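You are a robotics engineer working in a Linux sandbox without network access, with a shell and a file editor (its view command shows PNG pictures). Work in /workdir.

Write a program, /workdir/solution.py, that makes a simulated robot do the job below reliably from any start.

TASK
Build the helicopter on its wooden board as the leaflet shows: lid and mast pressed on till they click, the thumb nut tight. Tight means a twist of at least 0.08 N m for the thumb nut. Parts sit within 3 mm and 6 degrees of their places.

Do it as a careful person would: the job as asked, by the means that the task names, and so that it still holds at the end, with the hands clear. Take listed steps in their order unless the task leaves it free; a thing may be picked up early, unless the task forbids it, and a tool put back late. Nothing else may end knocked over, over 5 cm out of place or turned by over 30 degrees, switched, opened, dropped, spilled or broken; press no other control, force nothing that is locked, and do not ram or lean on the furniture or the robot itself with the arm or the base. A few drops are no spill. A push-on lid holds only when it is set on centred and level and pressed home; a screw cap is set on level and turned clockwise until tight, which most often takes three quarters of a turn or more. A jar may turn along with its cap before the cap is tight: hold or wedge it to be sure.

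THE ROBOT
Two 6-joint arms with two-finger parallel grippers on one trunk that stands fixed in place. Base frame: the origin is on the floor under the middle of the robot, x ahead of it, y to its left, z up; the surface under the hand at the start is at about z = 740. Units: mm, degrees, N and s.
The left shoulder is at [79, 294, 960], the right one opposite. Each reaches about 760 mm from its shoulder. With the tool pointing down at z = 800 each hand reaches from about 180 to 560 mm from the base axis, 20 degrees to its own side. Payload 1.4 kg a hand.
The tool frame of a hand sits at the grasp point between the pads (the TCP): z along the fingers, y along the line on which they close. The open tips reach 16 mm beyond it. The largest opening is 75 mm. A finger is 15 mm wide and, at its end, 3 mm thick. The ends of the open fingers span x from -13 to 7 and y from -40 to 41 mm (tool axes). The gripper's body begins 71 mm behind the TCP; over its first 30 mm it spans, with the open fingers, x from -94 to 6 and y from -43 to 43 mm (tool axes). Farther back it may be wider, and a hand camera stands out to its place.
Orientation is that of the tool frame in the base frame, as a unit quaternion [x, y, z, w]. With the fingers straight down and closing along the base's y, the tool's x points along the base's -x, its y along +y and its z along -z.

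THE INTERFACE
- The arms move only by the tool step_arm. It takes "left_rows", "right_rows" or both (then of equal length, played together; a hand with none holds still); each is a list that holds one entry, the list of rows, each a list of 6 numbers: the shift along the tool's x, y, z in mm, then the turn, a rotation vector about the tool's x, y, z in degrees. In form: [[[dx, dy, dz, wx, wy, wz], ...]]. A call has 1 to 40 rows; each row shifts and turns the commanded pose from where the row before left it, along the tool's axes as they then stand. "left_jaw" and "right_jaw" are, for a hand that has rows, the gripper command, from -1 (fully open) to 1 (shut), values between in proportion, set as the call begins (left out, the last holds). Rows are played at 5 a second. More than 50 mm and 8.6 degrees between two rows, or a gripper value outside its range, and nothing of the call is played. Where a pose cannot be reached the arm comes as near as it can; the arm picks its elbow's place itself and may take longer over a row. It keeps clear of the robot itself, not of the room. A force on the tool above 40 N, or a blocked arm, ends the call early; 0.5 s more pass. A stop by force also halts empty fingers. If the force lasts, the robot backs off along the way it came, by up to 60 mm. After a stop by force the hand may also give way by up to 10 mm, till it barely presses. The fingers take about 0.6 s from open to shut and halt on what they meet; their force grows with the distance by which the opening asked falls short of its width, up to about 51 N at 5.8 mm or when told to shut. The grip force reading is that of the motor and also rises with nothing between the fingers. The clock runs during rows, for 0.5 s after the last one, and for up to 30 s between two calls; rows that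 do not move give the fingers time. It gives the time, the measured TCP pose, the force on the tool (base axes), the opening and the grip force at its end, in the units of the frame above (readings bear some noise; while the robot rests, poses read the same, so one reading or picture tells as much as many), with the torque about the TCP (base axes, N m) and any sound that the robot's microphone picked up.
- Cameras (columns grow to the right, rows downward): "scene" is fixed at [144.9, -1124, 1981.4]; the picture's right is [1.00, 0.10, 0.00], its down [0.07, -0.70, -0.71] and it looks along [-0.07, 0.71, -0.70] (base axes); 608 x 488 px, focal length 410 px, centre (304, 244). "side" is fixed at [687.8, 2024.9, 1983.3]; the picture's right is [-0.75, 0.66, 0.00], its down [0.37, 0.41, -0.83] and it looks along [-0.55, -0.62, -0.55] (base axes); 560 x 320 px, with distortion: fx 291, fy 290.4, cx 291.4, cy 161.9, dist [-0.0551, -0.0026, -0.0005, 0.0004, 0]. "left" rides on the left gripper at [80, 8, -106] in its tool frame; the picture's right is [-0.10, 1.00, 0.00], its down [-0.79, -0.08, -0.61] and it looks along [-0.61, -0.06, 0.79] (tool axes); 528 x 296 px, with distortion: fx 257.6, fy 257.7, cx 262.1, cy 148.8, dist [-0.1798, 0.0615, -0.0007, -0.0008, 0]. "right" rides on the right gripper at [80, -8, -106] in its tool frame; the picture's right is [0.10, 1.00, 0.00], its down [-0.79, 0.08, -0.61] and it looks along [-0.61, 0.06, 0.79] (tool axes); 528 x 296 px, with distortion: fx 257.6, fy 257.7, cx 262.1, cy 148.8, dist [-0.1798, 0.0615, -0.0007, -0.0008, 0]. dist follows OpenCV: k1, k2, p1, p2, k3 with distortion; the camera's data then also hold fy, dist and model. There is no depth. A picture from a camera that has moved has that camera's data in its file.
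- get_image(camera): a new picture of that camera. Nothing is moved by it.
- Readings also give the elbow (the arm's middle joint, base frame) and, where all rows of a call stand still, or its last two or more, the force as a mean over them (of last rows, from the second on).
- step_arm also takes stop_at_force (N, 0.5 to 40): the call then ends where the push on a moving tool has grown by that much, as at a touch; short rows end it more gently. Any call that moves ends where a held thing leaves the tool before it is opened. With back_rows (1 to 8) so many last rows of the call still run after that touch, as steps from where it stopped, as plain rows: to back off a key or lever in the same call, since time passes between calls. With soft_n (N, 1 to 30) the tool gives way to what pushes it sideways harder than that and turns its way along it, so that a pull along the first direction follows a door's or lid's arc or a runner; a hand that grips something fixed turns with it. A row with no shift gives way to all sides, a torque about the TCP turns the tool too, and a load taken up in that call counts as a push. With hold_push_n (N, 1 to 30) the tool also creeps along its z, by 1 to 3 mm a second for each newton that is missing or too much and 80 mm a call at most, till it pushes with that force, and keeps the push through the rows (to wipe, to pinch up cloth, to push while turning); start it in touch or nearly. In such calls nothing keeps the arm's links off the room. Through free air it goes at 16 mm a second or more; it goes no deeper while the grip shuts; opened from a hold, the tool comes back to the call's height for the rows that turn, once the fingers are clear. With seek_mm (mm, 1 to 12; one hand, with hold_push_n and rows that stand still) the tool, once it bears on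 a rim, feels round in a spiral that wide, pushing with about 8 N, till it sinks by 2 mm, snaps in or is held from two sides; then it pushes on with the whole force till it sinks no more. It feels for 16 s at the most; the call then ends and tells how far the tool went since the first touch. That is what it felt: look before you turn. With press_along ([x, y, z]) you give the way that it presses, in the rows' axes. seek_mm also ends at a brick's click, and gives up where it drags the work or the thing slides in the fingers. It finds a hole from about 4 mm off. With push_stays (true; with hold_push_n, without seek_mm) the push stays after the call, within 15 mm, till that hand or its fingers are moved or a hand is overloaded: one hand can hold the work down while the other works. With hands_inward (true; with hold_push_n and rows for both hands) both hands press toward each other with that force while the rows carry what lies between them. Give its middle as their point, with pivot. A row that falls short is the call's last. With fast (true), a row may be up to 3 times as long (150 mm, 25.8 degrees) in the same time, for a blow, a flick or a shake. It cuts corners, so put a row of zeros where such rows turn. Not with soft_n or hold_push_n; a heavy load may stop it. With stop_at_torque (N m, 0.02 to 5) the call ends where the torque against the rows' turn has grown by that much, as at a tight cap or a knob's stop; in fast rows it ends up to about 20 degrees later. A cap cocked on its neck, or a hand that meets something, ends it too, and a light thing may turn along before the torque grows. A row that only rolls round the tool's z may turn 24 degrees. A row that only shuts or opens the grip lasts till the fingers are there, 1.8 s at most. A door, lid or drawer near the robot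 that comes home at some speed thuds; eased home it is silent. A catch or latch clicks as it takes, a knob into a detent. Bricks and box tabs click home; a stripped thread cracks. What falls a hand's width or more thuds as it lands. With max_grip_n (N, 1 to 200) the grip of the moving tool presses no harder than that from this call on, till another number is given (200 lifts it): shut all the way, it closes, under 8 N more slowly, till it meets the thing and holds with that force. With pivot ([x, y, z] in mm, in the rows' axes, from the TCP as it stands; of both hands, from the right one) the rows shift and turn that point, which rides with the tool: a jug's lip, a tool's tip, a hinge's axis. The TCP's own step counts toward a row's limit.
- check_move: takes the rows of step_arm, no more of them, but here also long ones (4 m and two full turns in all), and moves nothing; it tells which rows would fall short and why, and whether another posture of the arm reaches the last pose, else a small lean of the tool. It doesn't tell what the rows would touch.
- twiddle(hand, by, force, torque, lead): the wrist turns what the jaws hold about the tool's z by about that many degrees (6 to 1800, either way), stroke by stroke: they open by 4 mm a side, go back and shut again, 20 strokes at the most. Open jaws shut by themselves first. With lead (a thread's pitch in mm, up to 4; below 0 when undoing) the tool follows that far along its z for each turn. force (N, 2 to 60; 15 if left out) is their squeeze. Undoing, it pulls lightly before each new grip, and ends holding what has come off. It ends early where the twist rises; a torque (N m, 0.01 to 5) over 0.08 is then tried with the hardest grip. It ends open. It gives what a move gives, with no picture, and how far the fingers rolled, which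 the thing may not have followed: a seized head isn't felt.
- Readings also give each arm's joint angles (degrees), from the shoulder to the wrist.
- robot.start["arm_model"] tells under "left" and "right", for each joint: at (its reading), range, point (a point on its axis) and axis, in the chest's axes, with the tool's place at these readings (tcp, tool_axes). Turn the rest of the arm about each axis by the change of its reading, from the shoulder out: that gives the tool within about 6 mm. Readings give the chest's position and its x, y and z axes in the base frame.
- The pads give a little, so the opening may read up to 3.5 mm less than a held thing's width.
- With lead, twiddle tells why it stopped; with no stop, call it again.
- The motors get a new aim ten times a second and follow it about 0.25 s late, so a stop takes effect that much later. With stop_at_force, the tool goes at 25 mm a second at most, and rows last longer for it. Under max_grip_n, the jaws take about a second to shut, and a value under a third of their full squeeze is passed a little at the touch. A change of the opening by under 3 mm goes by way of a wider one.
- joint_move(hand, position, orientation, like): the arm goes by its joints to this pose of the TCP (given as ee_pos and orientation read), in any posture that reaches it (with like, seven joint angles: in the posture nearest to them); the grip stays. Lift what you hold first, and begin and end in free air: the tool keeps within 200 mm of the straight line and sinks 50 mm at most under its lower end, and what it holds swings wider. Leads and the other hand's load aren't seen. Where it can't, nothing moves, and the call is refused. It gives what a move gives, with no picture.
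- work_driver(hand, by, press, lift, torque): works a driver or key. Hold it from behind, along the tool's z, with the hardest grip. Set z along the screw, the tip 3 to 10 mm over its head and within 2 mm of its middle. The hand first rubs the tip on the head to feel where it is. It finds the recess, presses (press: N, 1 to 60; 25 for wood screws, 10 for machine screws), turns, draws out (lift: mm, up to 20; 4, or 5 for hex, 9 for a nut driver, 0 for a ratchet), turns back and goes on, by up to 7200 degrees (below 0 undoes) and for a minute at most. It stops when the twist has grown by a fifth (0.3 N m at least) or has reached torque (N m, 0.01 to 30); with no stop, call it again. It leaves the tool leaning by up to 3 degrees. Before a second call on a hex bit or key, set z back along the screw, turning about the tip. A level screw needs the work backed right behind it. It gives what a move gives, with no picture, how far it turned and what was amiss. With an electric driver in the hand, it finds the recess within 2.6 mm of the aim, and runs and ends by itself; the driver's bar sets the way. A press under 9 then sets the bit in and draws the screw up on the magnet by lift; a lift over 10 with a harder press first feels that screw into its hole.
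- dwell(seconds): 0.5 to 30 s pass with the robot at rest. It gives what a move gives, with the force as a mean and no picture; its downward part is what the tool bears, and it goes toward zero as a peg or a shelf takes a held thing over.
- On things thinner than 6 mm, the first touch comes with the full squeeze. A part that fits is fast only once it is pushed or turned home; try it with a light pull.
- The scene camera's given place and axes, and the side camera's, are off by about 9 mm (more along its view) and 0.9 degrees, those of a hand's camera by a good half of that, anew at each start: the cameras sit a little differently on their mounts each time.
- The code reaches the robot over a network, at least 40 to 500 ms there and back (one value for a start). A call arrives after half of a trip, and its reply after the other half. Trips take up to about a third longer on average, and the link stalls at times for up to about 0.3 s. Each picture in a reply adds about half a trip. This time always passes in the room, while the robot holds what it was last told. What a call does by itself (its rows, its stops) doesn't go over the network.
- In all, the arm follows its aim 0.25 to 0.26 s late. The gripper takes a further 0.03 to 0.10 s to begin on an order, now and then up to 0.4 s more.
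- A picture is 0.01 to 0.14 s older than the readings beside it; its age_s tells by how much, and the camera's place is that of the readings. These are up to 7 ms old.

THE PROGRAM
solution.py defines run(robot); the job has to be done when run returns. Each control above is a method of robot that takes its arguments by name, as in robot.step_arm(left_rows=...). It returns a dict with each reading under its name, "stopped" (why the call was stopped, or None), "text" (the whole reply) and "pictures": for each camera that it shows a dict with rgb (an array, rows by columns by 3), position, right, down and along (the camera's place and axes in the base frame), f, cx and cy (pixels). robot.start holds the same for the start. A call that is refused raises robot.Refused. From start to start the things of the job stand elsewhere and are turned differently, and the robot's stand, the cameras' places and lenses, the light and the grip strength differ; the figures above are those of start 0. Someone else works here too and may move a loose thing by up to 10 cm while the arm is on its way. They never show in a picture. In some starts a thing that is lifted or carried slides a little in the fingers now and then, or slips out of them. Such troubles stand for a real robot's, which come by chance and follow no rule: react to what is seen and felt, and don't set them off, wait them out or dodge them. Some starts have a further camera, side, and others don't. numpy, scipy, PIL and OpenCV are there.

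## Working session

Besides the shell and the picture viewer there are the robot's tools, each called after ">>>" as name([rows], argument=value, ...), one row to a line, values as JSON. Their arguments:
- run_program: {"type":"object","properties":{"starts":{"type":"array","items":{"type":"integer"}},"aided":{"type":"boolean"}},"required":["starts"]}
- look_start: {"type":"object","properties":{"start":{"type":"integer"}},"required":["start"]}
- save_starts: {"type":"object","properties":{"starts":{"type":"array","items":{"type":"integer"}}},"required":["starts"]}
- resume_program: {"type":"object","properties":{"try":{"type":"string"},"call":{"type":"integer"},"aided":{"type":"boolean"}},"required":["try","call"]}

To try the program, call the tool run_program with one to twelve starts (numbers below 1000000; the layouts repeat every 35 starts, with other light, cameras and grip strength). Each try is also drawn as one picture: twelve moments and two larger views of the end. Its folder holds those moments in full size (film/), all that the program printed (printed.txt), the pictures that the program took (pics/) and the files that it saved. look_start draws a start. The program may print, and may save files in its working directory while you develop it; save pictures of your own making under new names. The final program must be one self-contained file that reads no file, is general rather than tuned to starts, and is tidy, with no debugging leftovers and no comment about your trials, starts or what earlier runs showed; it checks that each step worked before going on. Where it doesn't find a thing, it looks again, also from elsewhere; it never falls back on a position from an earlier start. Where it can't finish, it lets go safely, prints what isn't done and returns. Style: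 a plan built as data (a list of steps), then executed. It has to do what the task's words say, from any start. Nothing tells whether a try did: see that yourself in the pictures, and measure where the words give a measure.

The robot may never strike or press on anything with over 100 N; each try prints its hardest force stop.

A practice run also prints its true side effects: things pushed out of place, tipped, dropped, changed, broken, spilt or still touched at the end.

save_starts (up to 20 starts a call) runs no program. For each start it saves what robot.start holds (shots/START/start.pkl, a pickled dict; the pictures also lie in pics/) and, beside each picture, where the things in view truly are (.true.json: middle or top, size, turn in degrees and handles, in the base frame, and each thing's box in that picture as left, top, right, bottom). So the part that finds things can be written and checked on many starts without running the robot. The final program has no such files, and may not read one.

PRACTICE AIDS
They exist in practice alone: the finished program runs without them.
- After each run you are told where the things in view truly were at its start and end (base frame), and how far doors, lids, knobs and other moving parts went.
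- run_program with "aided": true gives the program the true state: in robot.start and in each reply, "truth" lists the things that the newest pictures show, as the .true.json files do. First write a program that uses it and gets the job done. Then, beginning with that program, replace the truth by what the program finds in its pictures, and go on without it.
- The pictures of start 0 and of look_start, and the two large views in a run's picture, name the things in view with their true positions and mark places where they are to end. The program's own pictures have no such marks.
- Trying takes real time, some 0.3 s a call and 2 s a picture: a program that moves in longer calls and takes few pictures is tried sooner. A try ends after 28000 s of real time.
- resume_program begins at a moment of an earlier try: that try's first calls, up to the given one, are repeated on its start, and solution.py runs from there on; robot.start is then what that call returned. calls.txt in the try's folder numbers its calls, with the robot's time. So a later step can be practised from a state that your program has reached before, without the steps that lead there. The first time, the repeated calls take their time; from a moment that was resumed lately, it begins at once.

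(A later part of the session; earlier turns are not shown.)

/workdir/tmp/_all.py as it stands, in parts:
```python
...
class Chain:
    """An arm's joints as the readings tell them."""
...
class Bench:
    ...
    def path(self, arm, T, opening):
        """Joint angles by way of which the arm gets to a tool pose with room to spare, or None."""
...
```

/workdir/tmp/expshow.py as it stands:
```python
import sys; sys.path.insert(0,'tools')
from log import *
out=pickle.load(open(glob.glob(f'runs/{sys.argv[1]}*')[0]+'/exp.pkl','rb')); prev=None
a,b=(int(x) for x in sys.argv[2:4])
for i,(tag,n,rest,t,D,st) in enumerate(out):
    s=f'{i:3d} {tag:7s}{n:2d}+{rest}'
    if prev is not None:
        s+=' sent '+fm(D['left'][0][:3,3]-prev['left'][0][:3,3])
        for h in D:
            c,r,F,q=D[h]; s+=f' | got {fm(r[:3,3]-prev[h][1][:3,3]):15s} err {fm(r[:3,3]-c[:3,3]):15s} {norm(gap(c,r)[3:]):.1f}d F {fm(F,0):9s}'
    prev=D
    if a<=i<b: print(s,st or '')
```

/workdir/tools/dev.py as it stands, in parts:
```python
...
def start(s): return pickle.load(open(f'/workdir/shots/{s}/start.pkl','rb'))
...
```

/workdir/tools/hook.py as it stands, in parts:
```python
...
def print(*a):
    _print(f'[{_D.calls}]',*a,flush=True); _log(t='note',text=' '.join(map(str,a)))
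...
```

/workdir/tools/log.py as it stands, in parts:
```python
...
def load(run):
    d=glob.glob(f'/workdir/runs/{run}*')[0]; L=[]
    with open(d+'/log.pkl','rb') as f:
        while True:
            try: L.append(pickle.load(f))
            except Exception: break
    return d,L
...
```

>>> run_program(starts=[29])

```text
start 29: the program ran to its end; ended at 183 s after 112 calls; force stops 0; side effects: none; picture: runs/009_start29/film.png
truly, at the start (base frame, mm): fuselage middle [348.0, -53.0, 762.0], turned 171.0 degrees; flight cell middle [388.0, 346.0, 765.0], turned -176.0 degrees; flight cell middle [415.0, 268.0, 765.0], turned -85.0 degrees; landing leg middle [576.0, 396.0, 789.0], turned 165.0 degrees; landing leg middle [567.0, 359.0, 789.0], turned 165.0 degrees; landing leg middle [557.0, 323.0, 789.0], turned 165.0 degrees; landing leg middle [548.0, 286.0, 789.0], turned 165.0 degrees; red rotor middle [647.0, -260.0, 748.0], turned -92.0 degrees; mast spacer middle [325.0, 41.0, 748.0], turned -176.0 degrees; blue rotor middle [568.0, -313.0, 748.0], turned -87.0 degrees; mast spacer middle [336.0, -153.0, 748.0], turned -177.0 degrees; solar panel middle [466.0, -382.0, 748.0], turned 8.0 degrees; fuselage lid middle [455.0, 192.0, 757.0], turned -175.0 degrees; rotor mast middle [417.0, -140.0, 802.0], turned -67.0 degrees; thumb nut middle [296.0, -250.0, 747.0], turned 42.0 degrees; build board middle [515.0, 30.0, 765.0], turned -90.0 degrees
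truly, at the end (base frame, mm): fuselage middle [348.0, -53.0, 762.0], turned 171.0 degrees; flight cell middle [388.0, 346.0, 765.0], turned -176.0 degrees; flight cell middle [415.0, 268.0, 765.0], turned -85.0 degrees; landing leg middle [576.0, 396.0, 789.0], turned 165.0 degrees; landing leg middle [567.0, 359.0, 789.0], turned 165.0 degrees; landing leg middle [557.0, 323.0, 789.0], turned 165.0 degrees; landing leg middle [548.0, 286.0, 789.0], turned 165.0 degrees; red rotor middle [647.0, -260.0, 748.0], turned -92.0 degrees; mast spacer middle [325.0, 41.0, 748.0], turned -176.0 degrees; blue rotor middle [568.0, -313.0, 748.0], turned -87.0 degrees; mast spacer middle [336.0, -153.0, 748.0], turned -177.0 degrees; solar panel middle [466.0, -382.0, 748.0], turned 8.0 degrees; fuselage lid middle [455.0, 192.0, 757.0], turned -175.0 degrees; rotor mast middle [417.0, -140.0, 802.0], turned -67.0 degrees; thumb nut middle [296.0, -250.0, 747.0], turned 42.0 degrees; leg holder middle [610.0, 329.0, 787.0], turned -105.0 degrees
```

```bash
cd /workdir; export OMP_NUM_THREADS=1 OPENBLAS_NUM_THREADS=1; python tmp/expshow.py 009 0 120
```

```text
  0 move   12+0 
  1 dwell   0+0.5 sent 0.0 0.0 0.0 | got 0.2 -0.1 0.2    err -0.8 -1.8 1.4   0.4d F -6 0 -2   | got 0.9 -0.2 0.2    err 1.4 -1.4 1.2    0.4d F -2 1 -0   
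  2 dwell   0+0.5 sent 0.0 0.0 0.0 | got 0.0 0.0 0.1     err -0.8 -1.8 1.5   0.4d F -5 -0 -1  | got 0.0 0.0 0.0     err 1.4 -1.4 1.2    0.4d F -4 1 0    
  3 dwell   0+0.5 sent 0.0 0.0 0.0 | got 0.0 0.0 0.0     err -0.8 -1.8 1.5   0.4d F -4 0 -1   | got 0.0 0.0 0.0     err 1.4 -1.4 1.2    0.4d F -3 -0 -0  
  4 dwell   0+3 sent 0.0 0.0 0.0 | got 0.1 0.0 -0.1    err -0.7 -1.8 1.4   0.4d F -4 0 -1   | got 0.1 0.0 -0.1    err 1.5 -1.4 1.1    0.5d F -2 -0 0   
  5 zero    1+0 sent 0.0 0.0 0.0 | got 0.0 0.0 0.0     err -0.7 -1.8 1.4   0.4d F -4 0 -1   | got 0.1 0.0 0.0     err 1.6 -1.4 1.1    0.5d F -2 0 -0   
  6 zero    1+0 sent 0.0 0.0 0.0 | got 0.0 0.0 0.0     err -0.7 -1.8 1.4   0.4d F -4 0 -1   | got 0.0 0.0 0.0     err 1.6 -1.4 1.1    0.5d F -2 0 -1   
  7 zero    1+0 sent 0.0 0.0 0.0 | got 0.0 0.0 0.0     err -0.7 -1.8 1.4   0.4d F -3 -1 0   | got 0.0 0.0 0.0     err 1.6 -1.4 1.1    0.5d F -1 0 -0   
  8 step    1+0 sent 0.0 0.0 -3.0 | got -0.6 0.9 -2.6   err -1.3 -0.9 1.8   0.3d F 1 0 2     | got -2.0 0.5 -3.2   err -0.4 -0.9 0.9   0.3d F 1 -0 1    
  9 dwell   0+0.5 sent 0.0 0.0 0.0 | got -0.1 0.0 -0.1   err -1.4 -0.9 1.7   0.3d F -0 -0 0   | got -0.1 0.1 0.0    err -0.5 -0.8 0.9   0.3d F 1 0 1     
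 10 zero    1+0 sent 0.0 0.0 0.0 | got 0.0 0.0 -0.1    err -1.4 -0.9 1.6   0.3d F 0 -0 1    | got 0.0 -0.4 -0.2   err -0.5 -1.2 0.7   0.3d F -2 -0 1   
 11 zero    1+9 sent 0.0 0.0 0.0 | got 0.0 0.0 -0.2    err -1.4 -0.9 1.4   0.3d F -1 0 1    | got 0.1 0.0 0.0     err -0.4 -1.2 0.7   0.3d F -1 0 0    
 12 step    1+0 sent 0.0 0.0 3.0 | got 1.5 0.2 2.7     err 0.1 -0.7 1.1    0.3d F -8 1 -2   | got -0.1 -0.1 0.5   err -0.5 -1.3 -1.8  0.3d F -0 0 -0   
 13 dwell   0+0.5 sent 0.0 0.0 0.0 | got 0.1 0.0 0.3     err 0.2 -0.7 1.4    0.3d F -5 -1 -1  | got 0.0 0.1 0.1     err -0.5 -1.2 -1.7  0.3d F -1 1 -1   
 14 zero    1+0 sent 0.0 0.0 0.0 | got 0.1 0.0 0.0     err 0.3 -0.7 1.4    0.3d F -6 -0 -1  | got 0.0 0.0 0.0     err -0.5 -1.2 -1.7  0.3d F -1 0 -1   
 15 zero    1+9 sent 0.0 0.0 0.0 | got 0.0 0.0 0.0     err 0.3 -0.7 1.4    0.3d F -4 0 -2   | got 0.1 0.0 0.1     err -0.4 -1.2 -1.6  0.3d F -0 1 -2   
 16 step    1+0 sent 3.0 0.0 0.0 | got 3.9 -0.1 -0.4   err 1.2 -0.8 1.0    0.3d F -7 0 -2   | got 3.8 -0.5 1.2    err 0.4 -1.7 -0.4   0.3d F -4 1 0    
 17 dwell   0+0.5 sent 0.0 0.0 0.0 | got 0.1 -0.1 0.3    err 1.3 -0.9 1.3    0.3d F 0 0 0     | got 0.1 0.0 0.0     err 0.5 -1.7 -0.4   0.3d F -4 0 0    
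 18 zero    1+0 sent 0.0 0.0 0.0 | got -0.1 0.0 0.0    err 1.2 -0.9 1.3    0.3d F -0 -0 0   | got 0.1 0.0 0.0     err 0.6 -1.7 -0.4   0.3d F -3 -0 -2  
 19 zero    1+9 sent 0.0 0.0 0.0 | got 0.0 0.1 -0.1    err 1.2 -0.8 1.2    0.3d F -1 0 1    | got 0.0 0.0 0.0     err 0.6 -1.7 -0.4   0.3d F -3 0 0    
 20 step    1+0 sent -3.0 0.0 0.0 | got -4.9 0.3 -2.5   err -0.7 -0.5 -1.3  0.6d F 8 0 1     | got -3.4 0.4 -1.0   err 0.2 -1.3 -1.4   0.3d F 5 0 -0    
 21 dwell   0+0.5 sent 0.0 0.0 0.0 | got -0.4 0.0 -0.7   err -1.1 -0.5 -2.0  0.7d F 6 0 0     | got -1.0 0.2 -0.3   err -0.8 -1.1 -1.7  0.4d F 3 -0 0    
 22 zero    1+0 sent 0.0 0.0 0.0 | got 0.0 0.0 0.1     err -1.1 -0.5 -1.9  0.7d F 5 -0 1    | got -0.1 0.0 0.0    err -0.9 -1.1 -1.7  0.4d F 3 -0 -1   
 23 zero    1+9 sent 0.0 0.0 0.0 | got -0.1 0.1 0.0    err -1.2 -0.4 -1.9  0.7d F 4 -1 1    | got 0.0 0.0 0.0     err -0.9 -1.1 -1.7  0.4d F 3 0 0     
 24 step    1+0 sent 0.0 3.0 0.0 | got 0.9 2.6 0.7     err -0.3 -0.8 -1.2  0.4d F -3 -1 -1  | got -0.2 2.3 0.0    err -1.1 -1.8 -1.7  0.4d F -0 -0 0   
 25 dwell   0+0.5 sent 0.0 0.0 0.0 | got 0.0 0.1 0.1     err -0.3 -0.7 -1.1  0.3d F -2 -1 -1  | got 0.1 0.1 0.0     err -1.0 -1.7 -1.7  0.4d F 1 -1 -0   
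 26 zero    1+0 sent 0.0 0.0 0.0 | got 0.1 0.0 0.1     err -0.2 -0.7 -1.0  0.3d F -2 -1 -1  | got 0.0 0.0 0.1     err -1.0 -1.7 -1.6  0.4d F 1 -0 -1   
 27 zero    1+9 sent 0.0 0.0 0.0 | got 0.0 0.0 0.1     err -0.2 -0.7 -0.9  0.3d F -1 0 -1   | got 0.1 0.0 0.1     err -0.9 -1.7 -1.5  0.4d F 1 -0 0    
 28 step    1+0 sent 0.0 -3.0 0.0 | got 0.1 -1.8 -0.2   err -0.1 0.5 -1.1   0.4d F 6 -0 1    | got -0.2 -1.7 0.1   err -1.1 -0.4 -1.4  0.4d F 3 0 0     
 29 dwell   0+0.5 sent 0.0 0.0 0.0 | got -0.6 -0.1 -0.7  err -0.7 0.4 -1.8   0.6d F 4 1 1     | got 0.0 0.0 0.0     err -1.1 -0.4 -1.4  0.4d F 4 -1 1    
 30 zero    1+0 sent 0.0 0.0 0.0 | got 0.0 0.0 0.0     err -0.7 0.4 -1.8   0.6d F 4 0 1     | got 0.0 0.0 0.0     err -1.1 -0.4 -1.4  0.4d F 3 1 1     
 31 zero    1+9 sent 0.0 0.0 0.0 | got 0.0 0.0 0.1     err -0.7 0.4 -1.7   0.6d F 4 -0 1    | got -0.1 0.0 0.1    err -1.2 -0.4 -1.3  0.4d F 2 1 0     
 32 rest    1+9 sent 0.0 0.0 -3.0 | got 0.5 -0.6 -2.5   err -0.2 -0.2 -1.2  0.6d F 4 0 2     | got 0.2 -0.1 -1.9   err -1.0 -0.5 -0.2  0.3d F 1 1 1     
 33 rest    1+9 sent 0.0 0.0 3.0 | got 1.7 -0.1 4.5    err 1.5 -0.3 0.3    0.2d F 0 0 -0    | got 0.6 0.4 1.7     err -0.4 -0.1 -1.5  0.2d F -2 -0 -1  
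 34 rest    1+9 sent 3.0 0.0 0.0 | got 2.8 -0.3 0.9    err 1.3 -0.6 1.2    0.4d F -5 -0 -1  | got 4.2 -0.1 1.4    err 0.8 -0.2 -0.1   0.4d F -3 1 1    
 35 rest    1+9 sent -3.0 0.0 0.0 | got -4.6 -0.1 -3.8  err -0.3 -0.7 -2.6  0.7d F 5 -1 1    | got -4.5 0.1 -1.4   err -0.7 -0.1 -1.5  0.4d F 2 -0 -0   
 36 rest    1+9 sent 0.0 3.0 0.0 | got -0.2 3.1 0.5    err -0.5 -0.6 -2.1  0.5d F 0 -1 -0   | got -0.1 2.1 0.4    err -0.8 -1.0 -1.1  0.4d F 2 0 0     
 37 rest    1+9 sent 0.0 -3.0 0.0 | got 0.2 -2.3 0.3    err -0.3 0.1 -1.8   0.5d F -1 0 -1   | got 0.4 -1.9 0.3    err -0.4 0.1 -0.8   0.4d F -1 -0 -1  
 38 rest    1+9 sent 0.0 0.0 -3.0 | got 0.2 -0.7 -3.0   err -0.1 -0.6 -1.8  0.6d F 4 0 1     | got -0.2 0.0 -2.6   err -0.6 0.1 -0.4   0.3d F -3 0 0    
 39 rest    1+9 sent 0.0 0.0 3.0 | got 1.8 0.1 4.0     err 1.7 -0.5 -0.8   0.3d F -4 0 -1   | got 1.2 -0.3 1.4    err 0.6 -0.2 -2.0   0.4d F 2 0 -0    
 40 rest    1+9 sent 3.0 0.0 0.0 | got 2.0 0.4 2.4     err 0.7 -0.1 1.6    0.4d F -6 -1 -2  | got 3.1 -0.1 1.6    err 0.7 -0.3 -0.4   0.5d F -3 0 -1   
 41 rest    1+9 sent -3.0 0.0 0.0 | got -4.8 0.2 -3.6   err -1.1 0.1 -2.0   0.7d F 6 0 1     | got -3.8 -0.2 -1.2  err -0.1 -0.5 -1.6  0.4d F 4 0 -0    
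 42 rest    1+9 sent 0.0 3.0 0.0 | got -0.1 2.3 0.1    err -1.2 -0.6 -1.9  0.5d F 5 -1 0    | got -1.3 3.2 0.0    err -1.4 -0.3 -1.6  0.4d F 3 -1 0    
 43 rest    1+9 sent 0.0 -3.0 0.0 | got -0.4 -2.7 -0.6  err -1.6 -0.3 -2.5  0.7d F 4 -1 1    | got -0.1 -2.6 0.0   err -1.5 0.1 -1.6   0.5d F 1 0 0     
 44 tiny   15+0 sent 0.0 0.0 -3.0 | got 0.9 0.0 -1.9    err -0.7 -0.3 -1.4  0.6d F 5 0 0     | got 0.3 -0.4 -0.9   err -1.2 -0.3 0.5   0.5d F 2 0 0     
 45 tiny   15+0 sent 0.0 0.0 3.0 | got 2.3 0.5 5.8     err 1.6 0.2 1.4     0.4d F 1 -0 0    | got 0.5 0.1 0.8     err -0.7 -0.2 -1.7  0.4d F 0 -0 -1   
 46 tiny   15+0 sent 3.0 0.0 0.0 | got 3.0 0.2 0.1     err 1.6 0.4 1.5     0.4d F -6 -0 -1  | got 4.4 0.5 2.1     err 0.7 0.3 0.4     0.3d F -3 -0 -1  
 47 tiny   15+0 sent -3.0 0.0 0.0 | got -5.3 -0.9 -3.5  err -0.7 -0.5 -2.0  0.7d F 7 0 1     | got -5.8 -0.7 -2.4  err -2.1 -0.4 -2.0  0.6d F 5 1 0     
 48 tiny   15+0 sent 0.0 3.0 0.0 | got 0.4 3.3 1.2     err -0.3 -0.2 -0.8  0.2d F 5 0 0     | got 1.4 2.2 1.3     err -0.7 -1.2 -0.7  0.3d F -0 0 -0   
 49 tiny   15+0 sent 0.0 -3.0 0.0 | got 1.3 -2.6 2.3    err 1.0 0.2 1.5     0.2d F -5 -1 -1  | got -0.4 -1.2 -0.1  err -1.1 0.6 -0.8   0.3d F 2 -0 0    
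 50 tiny   15+0 sent 0.0 0.0 -3.0 | got -2.6 0.0 -6.9   err -1.6 0.2 -2.4   0.7d F 2 -0 0    | got -0.4 -0.9 -2.2  err -1.5 -0.3 0.0   0.5d F 2 1 1     
 51 tiny   15+0 sent 0.0 0.0 3.0 | got 3.0 -0.8 5.8    err 1.4 -0.6 0.4    0.4d F -5 1 -1   | got 1.1 -0.4 1.3    err -0.4 -0.7 -1.7  0.4d F -2 0 -2   
 52 tiny   15+0 sent 3.0 0.0 0.0 | got 2.7 0.8 1.4     err 1.1 0.2 1.8     0.4d F -2 1 2    | got 3.7 0.4 1.2     err 0.3 -0.3 -0.5   0.4d F -5 -0 -1  
 53 tiny   15+0 sent -3.0 0.0 0.0 | got -4.8 -0.4 -4.1  err -0.7 -0.2 -2.3  0.7d F -0 -1 -2  | got -3.7 -0.2 -1.3  err -0.4 -0.5 -1.8  0.4d F 3 -0 -1   
 54 tiny   15+0 sent 0.0 3.0 0.0 | got -0.1 2.5 -0.3   err -0.8 -0.7 -2.6  0.5d F 3 -0 -0   | got -0.6 2.6 0.2    err -1.0 -0.9 -1.6  0.4d F -0 -1 -0  
 55 tiny   15+0 sent 0.0 -3.0 0.0 | got 0.0 -2.4 1.1    err -0.8 -0.1 -1.5  0.4d F 2 -0 0    | got 0.2 -2.1 0.3    err -0.8 0.0 -1.3   0.5d F 2 -0 -0   
 56 half    1+0 sent 0.0 0.0 -0.5 | got 0.0 0.0 0.1     err -0.8 -0.1 -0.9  0.4d F 2 0 -1    | got 0.0 0.0 0.0     err -0.8 0.0 -0.8   0.5d F 2 0 -1    
 57 half    1+0 sent 0.0 0.0 -0.5 | got -0.6 0.1 -1.1   err -1.4 0.0 -1.5   0.5d F -4 0 -2   | got -0.6 0.0 -0.8   err -1.4 0.0 -1.1   0.5d F 4 1 -0    
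 58 half    1+0 sent 0.0 0.0 -0.5 | got 0.6 0.0 1.1     err -0.8 0.0 0.1    0.3d F -2 -0 -2  | got -0.1 -0.1 0.0   err -1.5 -0.1 -0.6  0.5d F 3 1 0     
 59 half    1+0 sent 0.0 0.0 -0.5 | got 0.1 0.5 -0.2    err -0.7 0.5 0.4    0.3d F -4 0 -2   | got 0.3 -0.2 -0.3   err -1.2 -0.3 -0.4  0.5d F 1 1 0     
 60 half    1+0 sent 0.0 0.0 -0.5 | got -0.3 -0.4 -2.0  err -1.0 0.1 -1.1   0.5d F 4 0 1     | got 0.0 0.0 0.1     err -1.2 -0.3 0.2   0.5d F -0 -0 1   
 61 half    1+0 sent 0.0 0.0 -0.5 | got 0.0 0.0 0.0     err -1.0 0.1 -0.6   0.5d F 3 -0 1    | got -1.0 0.2 -1.9   err -2.2 -0.1 -1.2  0.6d F 4 0 0     
 62 half    1+0 sent 0.0 0.0 -0.5 | got -0.1 0.0 0.0    err -1.1 0.1 -0.1   0.5d F 4 0 1     | got 0.4 -0.2 -0.3   err -1.8 -0.3 -1.0  0.5d F 2 -0 -0   
 63 half    1+0 sent 0.0 0.0 -0.5 | got 0.4 -0.2 -0.4   err -0.7 -0.1 0.0   0.4d F 3 -0 1    | got 0.0 0.0 0.0     err -1.8 -0.3 -0.5  0.5d F 2 0 1     
 64 half    1+0 sent 0.0 0.0 0.5 | got -0.1 0.0 0.0    err -0.8 -0.1 -0.5  0.4d F 2 1 1     | got 0.2 0.0 0.6     err -1.6 -0.3 -0.4  0.5d F -2 0 -1   
 65 half    1+0 sent 0.0 0.0 0.5 | got 0.0 0.0 0.0     err -0.8 -0.1 -1.0  0.4d F 2 0 1     | got 0.1 0.0 0.0     err -1.5 -0.3 -0.9  0.5d F -0 0 -0   
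 66 half    1+0 sent 0.0 0.0 0.5 | got -0.6 -0.5 -0.9  err -1.4 -0.6 -2.4  0.6d F 5 0 0     | got 1.0 0.0 0.6     err -0.5 -0.3 -0.8  0.5d F -2 1 -1   
 67 half    1+0 sent 0.0 0.0 0.5 | got 1.1 -0.1 1.6    err -0.3 -0.7 -1.3  0.3d F -2 1 -1   | got -0.1 0.2 0.2    err -0.6 -0.1 -1.1  0.4d F -1 -0 -1  
 68 half    1+0 sent 0.0 0.0 0.5 | got 0.0 0.0 0.1     err -0.3 -0.7 -1.7  0.3d F -1 1 -2   | got 0.1 0.0 0.0     err -0.5 -0.1 -1.6  0.4d F -1 0 -0   
 69 half    1+0 sent 0.0 0.0 0.5 | got 1.8 0.3 3.9     err 1.5 -0.4 1.7    0.4d F -7 -1 -1  | got 0.7 -0.2 1.2    err 0.2 -0.3 -0.9   0.4d F 2 0 0     
 70 half    1+0 sent 0.0 0.0 0.5 | got 0.0 0.0 0.1     err 1.5 -0.4 1.3    0.4d F -6 -0 -1  | got 0.3 -0.1 0.6    err 0.5 -0.4 -0.8   0.4d F -1 0 -0   
 71 half    1+0 sent 0.0 0.0 0.5 | got -0.4 0.2 0.9    err 1.1 -0.2 1.7    0.3d F -7 0 -2   | got -0.1 -0.3 0.2   err 0.4 -0.7 -1.1   0.4d F -1 -0 -0  
 72 half    1+0 sent 0.5 0.0 0.0 | got 0.0 0.0 0.1     err 0.6 -0.2 1.8    0.3d F -4 0 -2   | got 0.0 0.0 0.1     err -0.1 -0.7 -1.0  0.4d F -1 -0 -1  
 73 half    1+0 sent 0.5 0.0 0.0 | got 0.9 0.1 -0.8    err 1.0 -0.1 1.0    0.4d F -6 -1 -2  | got 1.0 0.2 1.0     err 0.4 -0.5 0.0    0.4d F -3 0 -1   
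 74 half    1+0 sent 0.5 0.0 0.0 | got 1.0 0.4 0.5     err 1.5 0.3 1.5     0.4d F -6 1 -2   | got 0.8 0.2 0.1     err 0.7 -0.3 0.1    0.4d F -3 -1 -1  
 75 half    1+0 sent 0.5 0.0 0.0 | got 0.0 0.0 0.0     err 1.0 0.3 1.5     0.4d F -7 0 -2   | got 0.1 0.0 0.0     err 0.3 -0.3 0.1    0.5d F -3 -0 1   
 76 half    1+0 sent 0.5 0.0 0.0 | got 0.9 0.2 0.5     err 1.4 0.5 2.0     0.4d F -7 1 -1   | got 0.8 0.1 0.3     err 0.6 -0.2 0.4    0.4d F -3 1 -1   
 77 half    1+0 sent 0.5 0.0 0.0 | got 0.1 -0.2 -0.1   err 1.0 0.3 1.9     0.4d F -6 0 -2   | got 0.4 -0.3 -0.4   err 0.5 -0.5 0.0    0.4d F 0 1 -0    
 78 half    1+0 sent 0.5 0.0 0.0 | got 1.2 0.3 -0.6    err 1.7 0.6 1.3     0.4d F -7 -0 -2  | got 0.9 0.3 0.2     err 0.9 -0.2 0.2    0.4d F -4 -0 -1  
 79 half    1+0 sent 0.5 0.0 0.0 | got 0.2 0.0 0.2     err 1.4 0.6 1.5     0.4d F -5 1 -2   | got 0.6 0.2 -0.5    err 1.0 0.0 -0.3    0.4d F -4 -0 -1  
 80 half    1+0 sent -0.5 0.0 0.0 | got 0.0 0.0 0.1     err 1.9 0.6 1.6     0.4d F -6 1 -2   | got -0.5 0.4 -0.4   err 1.0 0.4 -0.7    0.3d F 0 -0 2    
 81 half    1+0 sent -0.5 0.0 0.0 | got -1.6 -0.8 -2.4  err 0.8 -0.2 -0.8   0.2d F 3 0 0     | got -0.1 -0.1 -0.1  err 1.4 0.3 -0.8    0.3d F 2 -0 0    
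 82 half    1+0 sent -0.5 0.0 0.0 | got -1.9 -0.2 -1.6  err -0.6 -0.4 -2.4  0.6d F 6 -0 1    | got -2.1 0.1 -1.0   err -0.2 0.4 -1.8   0.4d F 3 -1 1    
 83 half    1+0 sent -0.5 0.0 0.0 | got 0.0 0.0 0.0     err -0.1 -0.4 -2.4  0.6d F 6 0 1     | got -1.6 -0.7 0.1   err -1.3 -0.3 -1.7  0.5d F 4 0 1     
 84 half    1+0 sent -0.5 0.0 0.0 | got -1.1 0.5 -0.2   err -0.7 0.1 -2.6   0.6d F 6 1 1     | got -0.1 0.4 -0.1   err -0.9 0.1 -1.8   0.5d F 0 -0 -0   
 85 half    1+0 sent -0.5 0.0 0.0 | got -0.1 0.0 0.0    err -0.3 0.1 -2.6   0.6d F 6 1 0     | got 0.0 0.0 0.1     err -0.4 0.1 -1.7   0.5d F 1 -1 -1   
 86 half    1+0 sent -0.5 0.0 0.0 | got -1.6 -0.5 0.3   err -1.4 -0.4 -2.3  0.7d F 7 0 1     | got -0.5 -0.1 0.4   err -0.4 0.0 -1.3   0.5d F 4 0 0     
 87 half    1+0 sent -0.5 0.0 0.0 | got 0.0 0.0 -0.2    err -0.9 -0.4 -2.5  0.7d F 6 1 1     | got -1.1 -0.5 0.1   err -1.0 -0.5 -1.2  0.5d F 4 1 0     
 88 big     2+0 sent 0.0 0.0 -20.0 | got 0.4 -0.7 -20.3  err -0.5 -1.1 -2.8  0.6d F 7 0 1     | got -0.2 0.3 -17.9  err -1.2 -0.2 0.9   0.4d F -2 1 0    
 89 big     2+0 sent 0.0 0.0 20.0 | got 2.3 0.3 23.2    err 1.8 -0.8 0.4    0.3d F -8 0 -2   | got 1.1 -0.3 17.0   err -0.1 -0.5 -2.1  0.4d F -1 -0 -2  
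 90 big     2+0 sent 20.0 0.0 0.0 | got 13.9 0.4 1.3    err -4.3 -0.4 1.7   0.5d F -3 0 0    | got 19.6 0.5 2.3    err -0.5 0.0 0.2    0.3d F -2 -1 -1  
 91 big     2+0 sent -20.0 0.0 0.0 | got -22.0 -0.6 -3.7 err -6.3 -1.0 -2.0  0.7d F 8 -1 1    | got -21.6 -0.5 -1.2 err -2.1 -0.5 -1.0  0.6d F 4 1 1     
 92 big     2+0 sent 0.0 20.0 0.0 | got -0.1 20.7 0.9   err -6.4 -0.3 -1.1  0.4d F 2 0 0     | got -0.6 19.6 0.2   err -2.7 -0.9 -0.8  0.5d F 3 0 0     
 93 big     2+0 sent 0.0 -20.0 0.0 | got 0.5 -20.2 -0.2  err -5.9 -0.5 -1.3  0.5d F 5 0 2     | got 0.5 -18.8 0.1   err -2.2 0.3 -0.7   0.6d F 0 0 -1    
 94 big     2+0 sent 0.0 0.0 -20.0 | got -1.6 -0.4 -21.4 err -7.5 -0.9 -2.7  0.8d F 6 0 1     | got 1.0 -0.4 -19.0  err -1.2 -0.1 0.3   0.5d F -1 0 1    
 95 big     2+0 sent 0.0 0.0 20.0 | got 1.8 0.0 23.2    err -5.7 -0.9 0.5   0.5d F -6 0 -2   | got -0.5 -0.3 16.0  err -1.7 -0.4 -3.7  0.4d F 0 1 -2    
 96 big     2+0 sent 20.0 0.0 0.0 | got 19.9 -0.3 0.0   err -5.8 -1.2 0.5   0.6d F -6 0 -1   | got 20.8 -0.3 3.2   err -0.9 -0.7 -0.5  0.5d F -5 1 -0   
 97 big     2+0 sent -20.0 0.0 0.0 | got -21.9 1.0 -3.7  err -7.7 -0.2 -3.2  0.7d F 8 0 2     | got -21.1 0.0 -2.1  err -2.0 -0.7 -2.6  0.6d F 6 1 0     
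 98 big     2+0 sent 0.0 20.0 0.0 | got 2.4 20.7 3.6    err -5.3 0.5 0.4    0.4d F -8 -1 -2  | got 1.0 19.9 1.9    err -1.0 -0.8 -0.7  0.2d F 2 0 -0    
 99 big     2+0 sent 0.0 -20.0 0.0 | got -0.1 -19.9 -1.0 err -5.4 0.6 -0.6   0.4d F -4 1 -2   | got 0.4 -18.8 -0.3  err -0.6 0.4 -1.0   0.5d F -3 1 -1   
100 bigslow10+0 sent 0.0 0.0 -20.0 | got -1.1 -1.4 -20.8 err -6.5 -0.8 -1.4  0.7d F 7 0 0     | got -0.3 -0.5 -17.7 err -0.9 -0.1 1.3   0.4d F 1 0 2     
101 bigslow10+0 sent 0.0 0.0 20.0 | got 1.2 -0.4 22.4   err -5.3 -1.2 1.0   0.6d F -6 -1 -2  | got 1.7 0.4 16.5    err 0.8 0.3 -2.2    0.4d F -0 0 -1   
102 bigslow10+0 sent 20.0 0.0 0.0 | got 19.8 0.3 1.2    err -5.5 -0.9 2.2   0.6d F -4 0 -0   | got 19.8 -0.6 1.5   err 0.6 -0.3 -0.7   0.4d F -5 0 -1   
103 bigslow10+0 sent -20.0 0.0 0.0 | got -21.7 -0.2 -4.1 err -7.2 -1.1 -1.9  0.7d F 6 0 1     | got -22.5 0.3 -1.0  err -1.9 0.0 -1.7   0.6d F 3 1 -1    
104 bigslow10+0 sent 0.0 20.0 0.0 | got 2.8 20.7 3.7    err -4.4 -0.4 1.8   0.5d F 1 -1 1    | got 0.4 18.9 0.7    err -1.5 -1.1 -1.0  0.4d F -0 -1 0   
105 bigslow10+0 sent 0.0 -20.0 0.0 | got -1.9 -20.4 -3.6 err -6.3 -0.8 -1.8  0.6d F 8 1 2     | got 1.4 -17.4 1.1   err -0.1 1.5 0.1    0.4d F 1 0 0     
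106 bigslow10+0 sent 0.0 0.0 -20.0 | got -0.6 0.2 -19.5  err -6.9 -0.6 -1.3  0.7d F 4 0 1     | got -1.7 -1.9 -18.4 err -1.8 -0.4 1.7   0.4d F -1 1 1    
107 bigslow10+0 sent 0.0 0.0 20.0 | got 1.6 0.5 21.3    err -5.3 -0.1 0.0   0.5d F -5 1 -2   | got 1.7 0.1 15.2    err -0.1 -0.3 -3.1  0.5d F -2 0 -2   
108 bigslow10+0 sent 20.0 0.0 0.0 | got 19.3 -0.3 1.4   err -6.0 -0.4 1.4   0.6d F -4 0 -1   | got 19.9 0.5 3.5    err -0.2 0.2 0.4    0.3d F -3 0 -1   
109 bigslow10+0 sent -20.0 0.0 0.0 | got -20.3 0.1 -4.2  err -6.3 -0.3 -2.8  0.7d F 6 0 1     | got -21.4 -0.3 -1.4 err -1.6 -0.1 -1.0  0.7d F 4 0 1     
110 bigslow10+0 sent 0.0 20.0 0.0 | got 0.3 19.6 1.8    err -6.0 -0.7 -1.0  0.4d F 0 -0 -1   | got 0.4 20.3 -0.2   err -1.2 0.2 -1.2   0.4d F 2 -0 0    
111 bigslow10+0 sent 0.0 -20.0 0.0 | got 1.1 -20.1 0.6   err -4.9 -0.8 -0.4  0.5d F -3 0 -1   | got 0.8 -19.8 0.5   err -0.4 0.4 -0.7   0.4d F 2 1 -1    
```

```bash
cd /workdir; export OMP_NUM_THREADS=1 OPENBLAS_NUM_THREADS=1; python - <<'E'
import sys; sys.path.insert(0,'tools')
from log import *
out=pickle.load(open('runs/009_start29/exp.pkl','rb'))
d,L=load('009'); C=[e for e in L if e['t']=='call']
for i in (0,88,89,90,91,96): print(i,out[i][4]['left'][3],out[i][4]['left'][1][:3,3],[l for l in C[i]['r']['text'].split('\n') if ':' not in l[:28] or 'allow' in l or 'row' in l])
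st=start(29); print(st['arm_model']['left']['range'])
print(set(k for e in C for k in e['r']))
d,L=load('008_start29'); C=[e for e in L if e['t']=='call']
print(set(k for e in C for k in e['r']))
d,L=load('008_start9'); C=[e for e in L if e['t']=='call']
print(set(k for e in C for k in e['r']))
print([e['r']['text'][:900] for e in C if e['r']['stopped']][:1])
E
```

```text
0 [0.1, 52.2, 0.0, 41.1, 61.5, 89.9, 0.0] [599.  298.3 931.2] ["left joints allow a turn about the tool's z of: [120.0, -120.0]", "right joints allow a turn about the tool's z of: [120.0, -120.0]"]
88 [0.1, 52.3, 0.0, 46.3, 56.9, 89.8, -0.1] [599.5 298.9 907.2] ["left joints allow a turn about the tool's z of: [120.0, -120.0]", "right joints allow a turn about the tool's z of: [120.0, -120.0]"]
89 [0.0, 53.3, 0.0, 39.3, 62.2, 89.8, -0.1] [601.8 299.2 930.4] ["left joints allow a turn about the tool's z of: [120.0, -120.0]", "right joints allow a turn about the tool's z of: [120.0, -120.0]"]
90 [0.0, 65.0, 0.0, 16.3, 73.3, 89.8, -0.1] [615.7 299.6 931.7] ["left hand out of reach, approached as far as the arm can: row 2 (row 2: the arm can't take that pose from this posture; short by 6.0 mm and 0.0 degrees)", "left joints allow a turn about the tool's z of: [20.0, -20.0]", "right joints allow a turn about the tool's z of: [120.0, -120.0]"]
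91 [0.1, 51.0, 0.0, 44.0, 60.6, 89.8, 0.0] [593.7 299.  928. ] ["left joints allow a turn about the tool's z of: [120.0, -120.0]", "right joints allow a turn about the tool's z of: [120.0, -120.0]"]
96 [0.0, 61.6, 0.0, 23.4, 69.7, 89.6, -0.2] [614.2 298.8 930.5] ["left joints allow a turn about the tool's z of: [120.0, -120.0]", "right joints allow a turn about the tool's z of: [120.0, -120.0]"]
[[-148.0, 173.0], [-88.0, 118.0], [0.0, 0.0], [2.0, 175.0], [-88.0, 88.0], [2.0, 178.0], [-118.0, 118.0]]
{'left_mean force', 'right_elbow', 'left_grasp_force', 'right_joint angles', 'left_ee_pos', 'right_gripper_width', "left joints allow a turn about the tool's z of", "right joints allow a turn about the tool's z of", 'left_ft_force', 'right_ft_force', 'right_grasp_force', 'left hand out of reach, approached as far as the arm can', 'left_elbow', 'left_gripper_width', 'left_orientation', 'chest axes', 'stopped', 'right_mean force', 'right_orientation', 'chest position', 'clock', 'left_joint angles', 'left_moment', 'right_moment', 'right_ee_pos', 'text'}
{'left_mean force', 'right_elbow', 'left_grasp_force', 'right_joint angles', 'left_ee_pos', 'right_gripper_width', "left joints allow a turn about the tool's z of", "right joints allow a turn about the tool's z of", 'left_ft_force', 'right_ft_force', 'right_grasp_force', 'right hand out of reach, approached as far as the arm can', 'left hand out of reach, approached as far as the arm can', 'left_elbow', 'left_gripper_width', 'left_orientation', 'chest axes', 'stopped', 'right_mean force', 'right_orientation', 'chest position', 'clock', 'left_joint angles', 'left_moment', 'right_moment', 'right_ee_pos', 'text'}
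{'left_mean force', 'right_elbow', 'left_grasp_force', 'right_joint angles', 'left_ee_pos', 'right_gripper_width', "left joints allow a turn about the tool's z of", "right joints allow a turn about the tool's z of", 'left_ft_force', 'right_ft_force', 'right_grasp_force', 'head pan, tilt', 'right hand out of reach, approached as far as the arm can', 'left_elbow', 'stops so far', 'left_gripper_width', 'left_orientation', 'chest axes', 'stopped', 'right_mean force', 'right_orientation', 'chest position', 'clock', 'left_joint angles', 'left_moment', 'right_moment', 'right_ee_pos', 'stopped in row 25 (right hand)', 'text'}
["clock: 64.3\nleft_ee_pos: [254.9, 439.1, 1004.4]\nleft_orientation: [-0.303, 0.953, -0.006, 0.013]\nleft_ft_force: [0.5, -0.4, -0.5]\nleft_moment: [0.01, -0.03, 0.0]\nleft_gripper_width: 0.0\nleft_grasp_force: 39.0\nleft_joint angles: [-36.1, 1.5, 0.0, 97.3, 80.0, 88.9, -0.9]\nleft_elbow: [81.9, 316.0, 1224.1]\nright_ee_pos: [238.6, 127.2, 832.2]\nright_orientation: [-0.587, 0.807, 0.038, 0.049]\nright_ft_force: [0.6, 4.6, -0.2]\nright_moment: [0.03, 0.01, 0.0]\nright_gripper_width: 59.8\nright_grasp_force: 0.1\nright_joint angles: [67.4, 52.3, 0.0, 61.9, 58.8, 89.1, -4.5]\nright_elbow: [148.0, -88.8, 1122.0]\nright joints allow a turn about the tool's z of: [120.0, -110.0]\nchest position: [0.1, -0.2, 960.0]\nchest axes: [[1.0, 0.0, 0.0], [0.0, 1.0, 0.0], [0.0, 0.0, 1.0]]\nhead pan, tilt: [-21.8, 67.1]\nstops so far: 1\nstopped in row 25 (right hand): the arm was blocked (arm near the robot's body); the comm"]
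```

```bash
cd /workdir; export OMP_NUM_THREADS=1 OPENBLAS_NUM_THREADS=1; python - <<'E'
import sys; sys.path.insert(0,'tools')
from log import *
for run in('008_start29','008_start9'):
    d,L=load(run); C=[e for e in L if e['t']=='call']
    ch={h:Chain(pickle.load(open(d+'/state0.pkl','rb'))['start'],h) for h in('left','right')}
    n=0
    for e in C:
        for k,v in e['r'].items():
            if 'out of reach' in k:
                h=k.split()[0]; n+=1
                if n<9: print(e['call'],h,str(v)[:230],'aim',e['aims'][h].round(0),'q',e['r'][h+'_joint angles'])
    print(run,n,len(C))
E
```

```text
211 right row 26 (row 26: the arm would meet the other arm; short by 16.0 mm and 4.0 degrees) aim [ 61.  35.  88.  35. 142.  71.] q [51.4, 24.5, 0.0, 87.1, 43.7, 130.2, 42.8]
602 left row 3 (row 3: the arm can't take that pose from this posture; short by 17.0 mm and 0.0 degrees) aim [ 28.  57.  40.  68.  64. -62.] q [27.6, 63.5, 0.0, 22.0, 78.5, 63.9, -61.8]
750 left row 3 (row 3: the arm would meet the other arm; short by 3.0 mm and 0.0 degrees) aim [ 28.  55.  62.  47.  64. -61.] q [27.9, 55.3, 0.0, 51.1, 57.5, 64.1, -61.8]
801 left row 3 (row 3: the arm would meet the other arm; short by 3.0 mm and 0.0 degrees) aim [ 28.  55.  62.  47.  64. -61.] q [27.9, 55.9, 0.0, 48.8, 59.5, 63.9, -61.6]
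804 left row 3 (row 3: the arm would meet the other arm; short by 11.0 mm and 0.0 degrees) aim [ 28.  57.  39.  68.  64. -62.] q [27.8, 63.6, 0.0, 22.8, 78.2, 64.1, -61.7]
996 left row 4 (row 4: the arm can't take that pose from this posture; short by 10.0 mm and 0.0 degrees) aim [ 28.  57.  40.  67.  64. -62.] q [27.7, 64.7, 0.0, 18.8, 80.6, 63.8, -61.6]
1174 left row 22 (row 22: joint 4 at its end (1 is at the shoulder); short by 9.0 mm and 2.0 degrees) aim [-35.   2.  97.  81.  91.  -2.] q [-22.7, 14.4, 0.0, 74.7, 87.7, 86.1, -12.2]
1175 right row 8 (row 8: joint 4 at its end (1 is at the shoulder); short by 37.0 mm and 4.0 degrees) aim [-35.   0.  98.  79.  93.  -1.] q [22.3, 50.6, 0.0, 27.5, 84.5, 127.1, 21.7]
008_start29 8 915
36 right row 3 (row 3: the arm would meet the robot's body; short by 23.0 mm and 3.0 degrees) aim [75. 56. 59. 58. 89. -5.] q [71.2, 53.8, 0.0, 60.4, 58.5, 89.2, -4.6]
37 right row 2 (row 2: the arm would meet the robot's body; short by 8.0 mm and 1.0 degrees) aim [79. 58. 58. 56. 89. -5.] q [71.3, 53.8, 0.0, 60.3, 58.5, 89.2, -4.6]
38 right row 1 (row 1: the arm would meet the robot's body; short by 3.0 mm and 0.0 degrees) aim [81. 59. 57. 56. 89. -6.] q [71.3, 53.8, 0.0, 60.3, 58.5, 89.2, -4.6]
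39 right row 1 (row 1: the arm would meet the robot's body; short by 3.0 mm and 0.0 degrees) aim [84. 61. 57. 55. 89. -6.] q [71.3, 53.8, 0.0, 60.3, 58.5, 89.2, -4.6]
40 right row 1 (row 1: the arm would meet the robot's body; short by 4.0 mm and 0.0 degrees) aim [86. 62. 56. 54. 88. -6.] q [71.3, 53.8, 0.0, 60.3, 58.5, 89.2, -4.6]
41 right row 1 (row 1: the arm would meet the robot's body; short by 3.0 mm and 0.0 degrees) aim [89. 63. 56. 53. 88. -7.] q [71.3, 53.8, 0.0, 60.3, 58.5, 89.2, -4.6]
42 right row 1 (row 1: the arm would meet the robot's body; short by 4.0 mm and 0.0 degrees) aim [91. 64. 55. 52. 88. -7.] q [71.3, 53.8, 0.0, 60.2, 58.5, 89.2, -4.6]
43 right row 1 (row 1: the arm would meet the robot's body; short by 4.0 mm and 0.0 degrees) aim [94. 66. 55. 51. 88. -7.] q [71.3, 53.8, 0.0, 60.2, 58.5, 89.2, -4.6]
008_start9 15 35
```

```bash
cd /workdir; export OMP_NUM_THREADS=1 OPENBLAS_NUM_THREADS=1; python tools/log.py 008_start29 0 620 c | grep '^[0-9]* l' | awk 'NR%9==0' | cut -c1-130; python tools/log.py 008_start29 596 606 c
```

```text
19 l 8 p 251.4 441.2 1004.3 lag 0.5 -0.6 -2.0 dq 0.0 0.0 0.4 -0.4 -0.1 0.4 F 0 0 -1 w 0.0 
46 l 2 p 345.4 -58.8 772.5 lag 0.5 0.2 0.5 dq -0.2 -0.1 0.0 -0.1 -0.3 -0.3 F -0 -1 0 w 60.4 
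59 l 5 p 518.9 29.7 822.5 lag -0.6 0.2 -0.4 dq 0.1 -0.2 0.5 -0.4 0.4 0.5 F 1 -0 -0 w 45.2 
70 l 2 p 517.1 29.5 821.8 lag 0.2 -0.3 1.3 dq 0.0 -0.3 0.2 -0.2 0.1 -0.1 F -5 2 -1 w 45.2 
85 l 2 p 517.3 27.8 822.3 lag -1.0 0.6 -1.6 dq -0.0 0.4 -0.6 0.7 -0.0 -0.3 F -1 2 -1 w 45.2 
96 l 2 p 517.7 27.7 825.5 lag 0.0 0.1 0.4 dq 0.0 0.1 -0.4 0.4 0.1 -0.3 F -3 2 -0 w 45.2 
107 l 2 p 515.8 30.2 820.8 lag -0.7 0.9 -3.0 dq 0.1 0.9 -1.2 1.1 0.5 -0.1 F 6 -3 0 w 45.2 
118 l 2 p 517.1 30.5 821.9 lag -0.7 1.3 -1.9 dq -0.0 0.1 0.1 0.1 0.3 -0.1 F 6 -2 -1 w 45.2 
131 l 2 p 514.9 29.1 820.1 lag -1.3 0.5 -3.0 dq -0.1 0.1 0.5 -0.3 -0.3 -0.4 F 5 -2 -1 w 45.2 
142 l 2 p 516.3 28.1 821.2 lag 0.1 0.2 0.3 dq -0.0 0.2 -0.5 0.5 -0.0 -0.2 F 0 -0 0 w 45.2 
155 l 18 p 401.0 266.6 829.1 lag 1.0 -0.9 -0.6 dq 0.0 0.5 -0.6 0.4 -0.3 -0.7 F 3 -0 -1 w 33.3 
174 l 2 p 516.6 37.8 882.8 lag 0.9 -0.8 1.5 dq 0.0 0.0 -0.3 0.0 0.1 0.0 F -6 3 -2 w 18.4 
185 l 2 p 515.6 39.8 866.9 lag 1.4 -0.3 0.6 dq -0.0 0.7 -1.4 0.8 0.1 0.1 F 2 -2 -0 w 18.4 
198 l 5 p 384.9 345.4 788.3 lag 0.1 -1.4 -0.0 dq 0.0 -0.0 0.1 -0.1 -0.5 -0.2 F -2 -0 0 w 46.4 
209 l 27 p 520.1 16.2 899.8 lag 2.3 0.8 1.3 dq -0.1 0.9 -2.1 1.0 0.3 0.3 F -5 4 -2 w 31.6 
223 l 2 p 517.2 17.7 877.4 lag 1.9 -0.2 5.2 dq -0.0 1.7 -4.4 3.3 0.1 -0.1 F 3 -1 1 w 31.6 
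234 l 2 p 516.9 17.7 877.0 lag 1.1 1.7 3.6 dq -0.1 0.7 -2.3 2.1 0.4 -0.2 F 6 -3 -0 w 31.6 
247 l 2 p 516.8 17.3 878.8 lag 1.8 1.8 4.4 dq -0.1 0.5 -2.1 1.8 0.7 -0.3 F 2 -1 -0 w 31.6 
258 l 7 p 519.4 14.7 885.8 lag 3.6 1.0 10.7 dq -0.1 1.0 -4.5 3.3 0.6 -0.4 F -6 2 -1 w 31.6 
269 l 2 p 517.9 15.6 880.3 lag 2.4 1.0 9.4 dq -0.0 0.6 -3.4 2.8 0.7 -0.2 F 4 -2 -1 w 31.6 
280 l 2 p 517.7 16.8 880.8 lag 2.7 0.7 10.3 dq 0.0 0.7 -3.7 3.0 0.8 -0.1 F -7 3 -2 w 31.6 
293 l 2 p 519.4 15.5 881.9 lag 2.1 0.7 10.6 dq -0.1 0.4 -3.1 2.6 0.4 -0.2 F -6 3 -1 w 31.6 
304 l 5 p 518.9 14.3 884.3 lag 3.3 1.6 10.6 dq -0.1 0.9 -4.2 3.4 0.7 -0.3 F -4 3 -2 w 31.6 
315 l 2 p 518.5 15.9 882.2 lag 3.6 2.2 10.5 dq -0.3 0.8 -3.9 3.1 0.3 -0.2 F -4 2 -2 w 31.6 
326 l 2 p 516.3 16.2 878.2 lag 2.6 2.0 7.7 dq -0.1 1.1 -4.0 3.4 0.8 -0.1 F -1 0 -1 w 31.5 
339 l 2 p 515.4 17.1 876.5 lag 0.4 1.2 6.9 dq -0.1 0.7 -3.1 2.9 0.3 -0.1 F 6 -2 0 w 31.5 
350 l 2 p 517.0 15.6 870.5 lag 1.6 0.9 10.4 dq -0.1 0.7 -3.8 3.4 0.3 -0.1 F 1 0 -0 w 31.5 
359 l 2 p 517.3 15.6 879.9 lag 2.5 0.7 19.9 dq -0.1 0.8 -6.1 5.4 0.3 -0.1 F -7 4 -2 w 31.5 
370 l 2 p 516.5 16.5 878.6 lag 1.5 2.6 17.2 dq -0.2 1.2 -6.3 6.0 0.2 -0.5 F 1 0 -1 w 31.5 
383 l 2 p 518.2 15.8 883.2 lag 2.0 1.3 21.2 dq -0.1 0.6 -6.1 5.6 0.4 -0.1 F -4 1 -1 w 31.5 
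394 l 2 p 517.9 15.3 882.6 lag 2.7 -0.1 20.7 dq -0.0 1.0 -6.5 5.7 0.3 -0.3 F -5 2 -2 w 31.5 
405 l 6 p 517.1 16.0 858.8 lag 2.8 0.7 18.4 dq -0.2 0.7 -5.6 5.4 -0.0 -0.4 F 4 -3 0 w 31.5 
417 l 2 p 517.7 16.8 878.2 lag 3.3 1.6 29.0 dq -0.2 1.0 -8.5 7.9 0.3 -0.5 F -0 -0 -0 w 31.5 
430 l 2 p 516.8 15.1 878.2 lag 2.6 2.5 26.7 dq -0.2 1.0 -8.2 7.8 0.4 -0.2 F 6 -2 1 w 31.5 
441 l 2 p 516.9 15.3 879.0 lag 3.8 1.0 29.7 dq -0.2 0.7 -8.1 7.4 0.3 -0.2 F -4 2 0 w 31.5 
452 l 2 p 515.9 16.2 879.3 lag 4.1 -0.1 38.8 dq -0.2 1.7 -12.0 11.1 -0.0 -0.4 F 3 -0 0 w 31.5 
463 l 2 p 518.7 15.5 882.8 lag 5.6 1.3 38.9 dq -0.3 1.3 -11.3 10.3 0.4 -0.4 F -5 2 -1 w 31.5 
474 l 2 p 516.0 15.7 879.3 lag 3.1 1.4 35.5 dq -0.2 1.1 -10.4 10.1 0.1 -0.8 F 5 -2 -1 w 31.5 
487 l 2 p 514.9 16.6 877.5 lag 2.1 0.9 35.1 dq -0.2 1.3 -10.5 10.2 -0.1 -0.4 F 6 -2 0 w 31.5 
498 l 2 p 516.6 14.9 870.2 lag 4.4 2.0 36.6 dq -0.3 0.6 -9.7 9.5 0.5 -0.2 F 6 -2 -0 w 31.5 
509 l 2 p 515.7 15.9 877.2 lag 4.4 0.5 43.6 dq -0.2 1.1 -12.2 11.6 0.4 -0.1 F 4 -2 0 w 31.5 
520 l 2 p 516.6 16.6 879.8 lag 4.9 2.3 43.1 dq -0.4 0.9 -11.5 11.2 0.4 -0.4 F 0 -1 0 w 31.5 
533 l 2 p 518.7 13.8 882.0 lag 5.2 0.5 45.5 dq -0.2 0.6 -11.5 10.8 0.2 -0.3 F -6 3 -1 w 31.5 
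544 l 2 p 516.3 15.1 873.1 lag 5.6 1.3 43.4 dq -0.3 0.4 -10.7 10.5 0.4 -0.6 F 4 -1 -0 w 31.5 
553 l 2 p 515.9 16.4 876.9 lag 4.9 2.2 46.6 dq -0.3 0.4 -11.6 11.6 0.5 -0.2 F 4 -2 -1 w 31.5 
564 l 2 p 518.6 15.6 881.5 lag 5.8 0.4 49.7 dq -0.3 0.5 -12.3 11.8 0.0 -0.6 F -5 3 -2 w 31.5 
577 l 2 p 517.8 15.9 879.1 lag 6.4 0.2 48.8 dq -0.3 0.6 -12.2 11.5 0.3 -0.1 F 2 -1 -0 w 31.5 
588 l 2 p 517.1 16.9 880.0 lag 6.4 1.2 48.9 dq -0.4 0.6 -12.3 11.8 0.3 -0.4 F -3 1 -1 w 31.5 
599 l 6 p 516.4 16.0 861.0 lag 8.4 -0.2 57.1 dq -0.3 -0.5 -12.2 12.8 0.2 -0.2 F 0 0 -1 w 31.5 
611 l 2 p 518.0 15.6 881.1 lag 5.7 -1.7 22.2 dq -0.1 2.1 -9.1 7.0 0.2 -0.2 F -5 2 -1 w 31.5 
596 l 2 p 517.2 15.3 873.2 lag 6.0 1.0 49.3 dq -0.4 0.3 -11.9 11.8 0.1 -0.3 F -4 2 -1 w 31.5 
597 l 2 p 516.2 15.4 868.6 lag 5.4 0.8 47.2 dq -0.3 0.2 -11.2 11.5 0.1 -0.4 F -4 2 -1 w 31.5 
598 l 6 p 516.4 15.8 862.8 lag 7.1 0.4 50.2 dq -0.4 -0.0 -11.5 11.8 0.0 -0.4 F 6 -2 -0 w 31.5 
599 l 6 p 516.4 16.0 861.0 lag 8.4 -0.2 57.1 dq -0.3 -0.5 -12.2 12.8 0.2 -0.2 F 0 0 -1 w 31.5 
600 l 8 p 519.6 14.2 891.2 lag 6.5 0.6 58.6 dq -0.3 1.8 -16.7 15.2 0.1 -0.4 F -7 3 -1 w 31.5 
601 l 2 p 519.1 14.9 897.8 lag 7.7 0.2 58.5 dq -0.4 2.3 -17.6 15.3 0.0 -0.6 F -5 2 -2 w 31.5 
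602 l 7 p 522.4 14.6 919.9 lag 5.5 -1.4 21.9 dq -0.2 6.8 -18.2 11.2 -0.1 -0.3 F -3 1 -0 w 31.5 
604 r 3 p 403.2 -6.3 953.2 lag 17.3 -68.5 59.0 dq -8.9 -10.3 -1.0 8.6 -10.9 -28.2 F -1 -2 -1 w 75.0 
606 l 13 p 507.0 20.0 876.2 lag 6.7 -3.9 22.4 dq -0.0 1.3 -7.4 5.7 -0.2 -0.2 F 2 -1 2 w 31.5 
```

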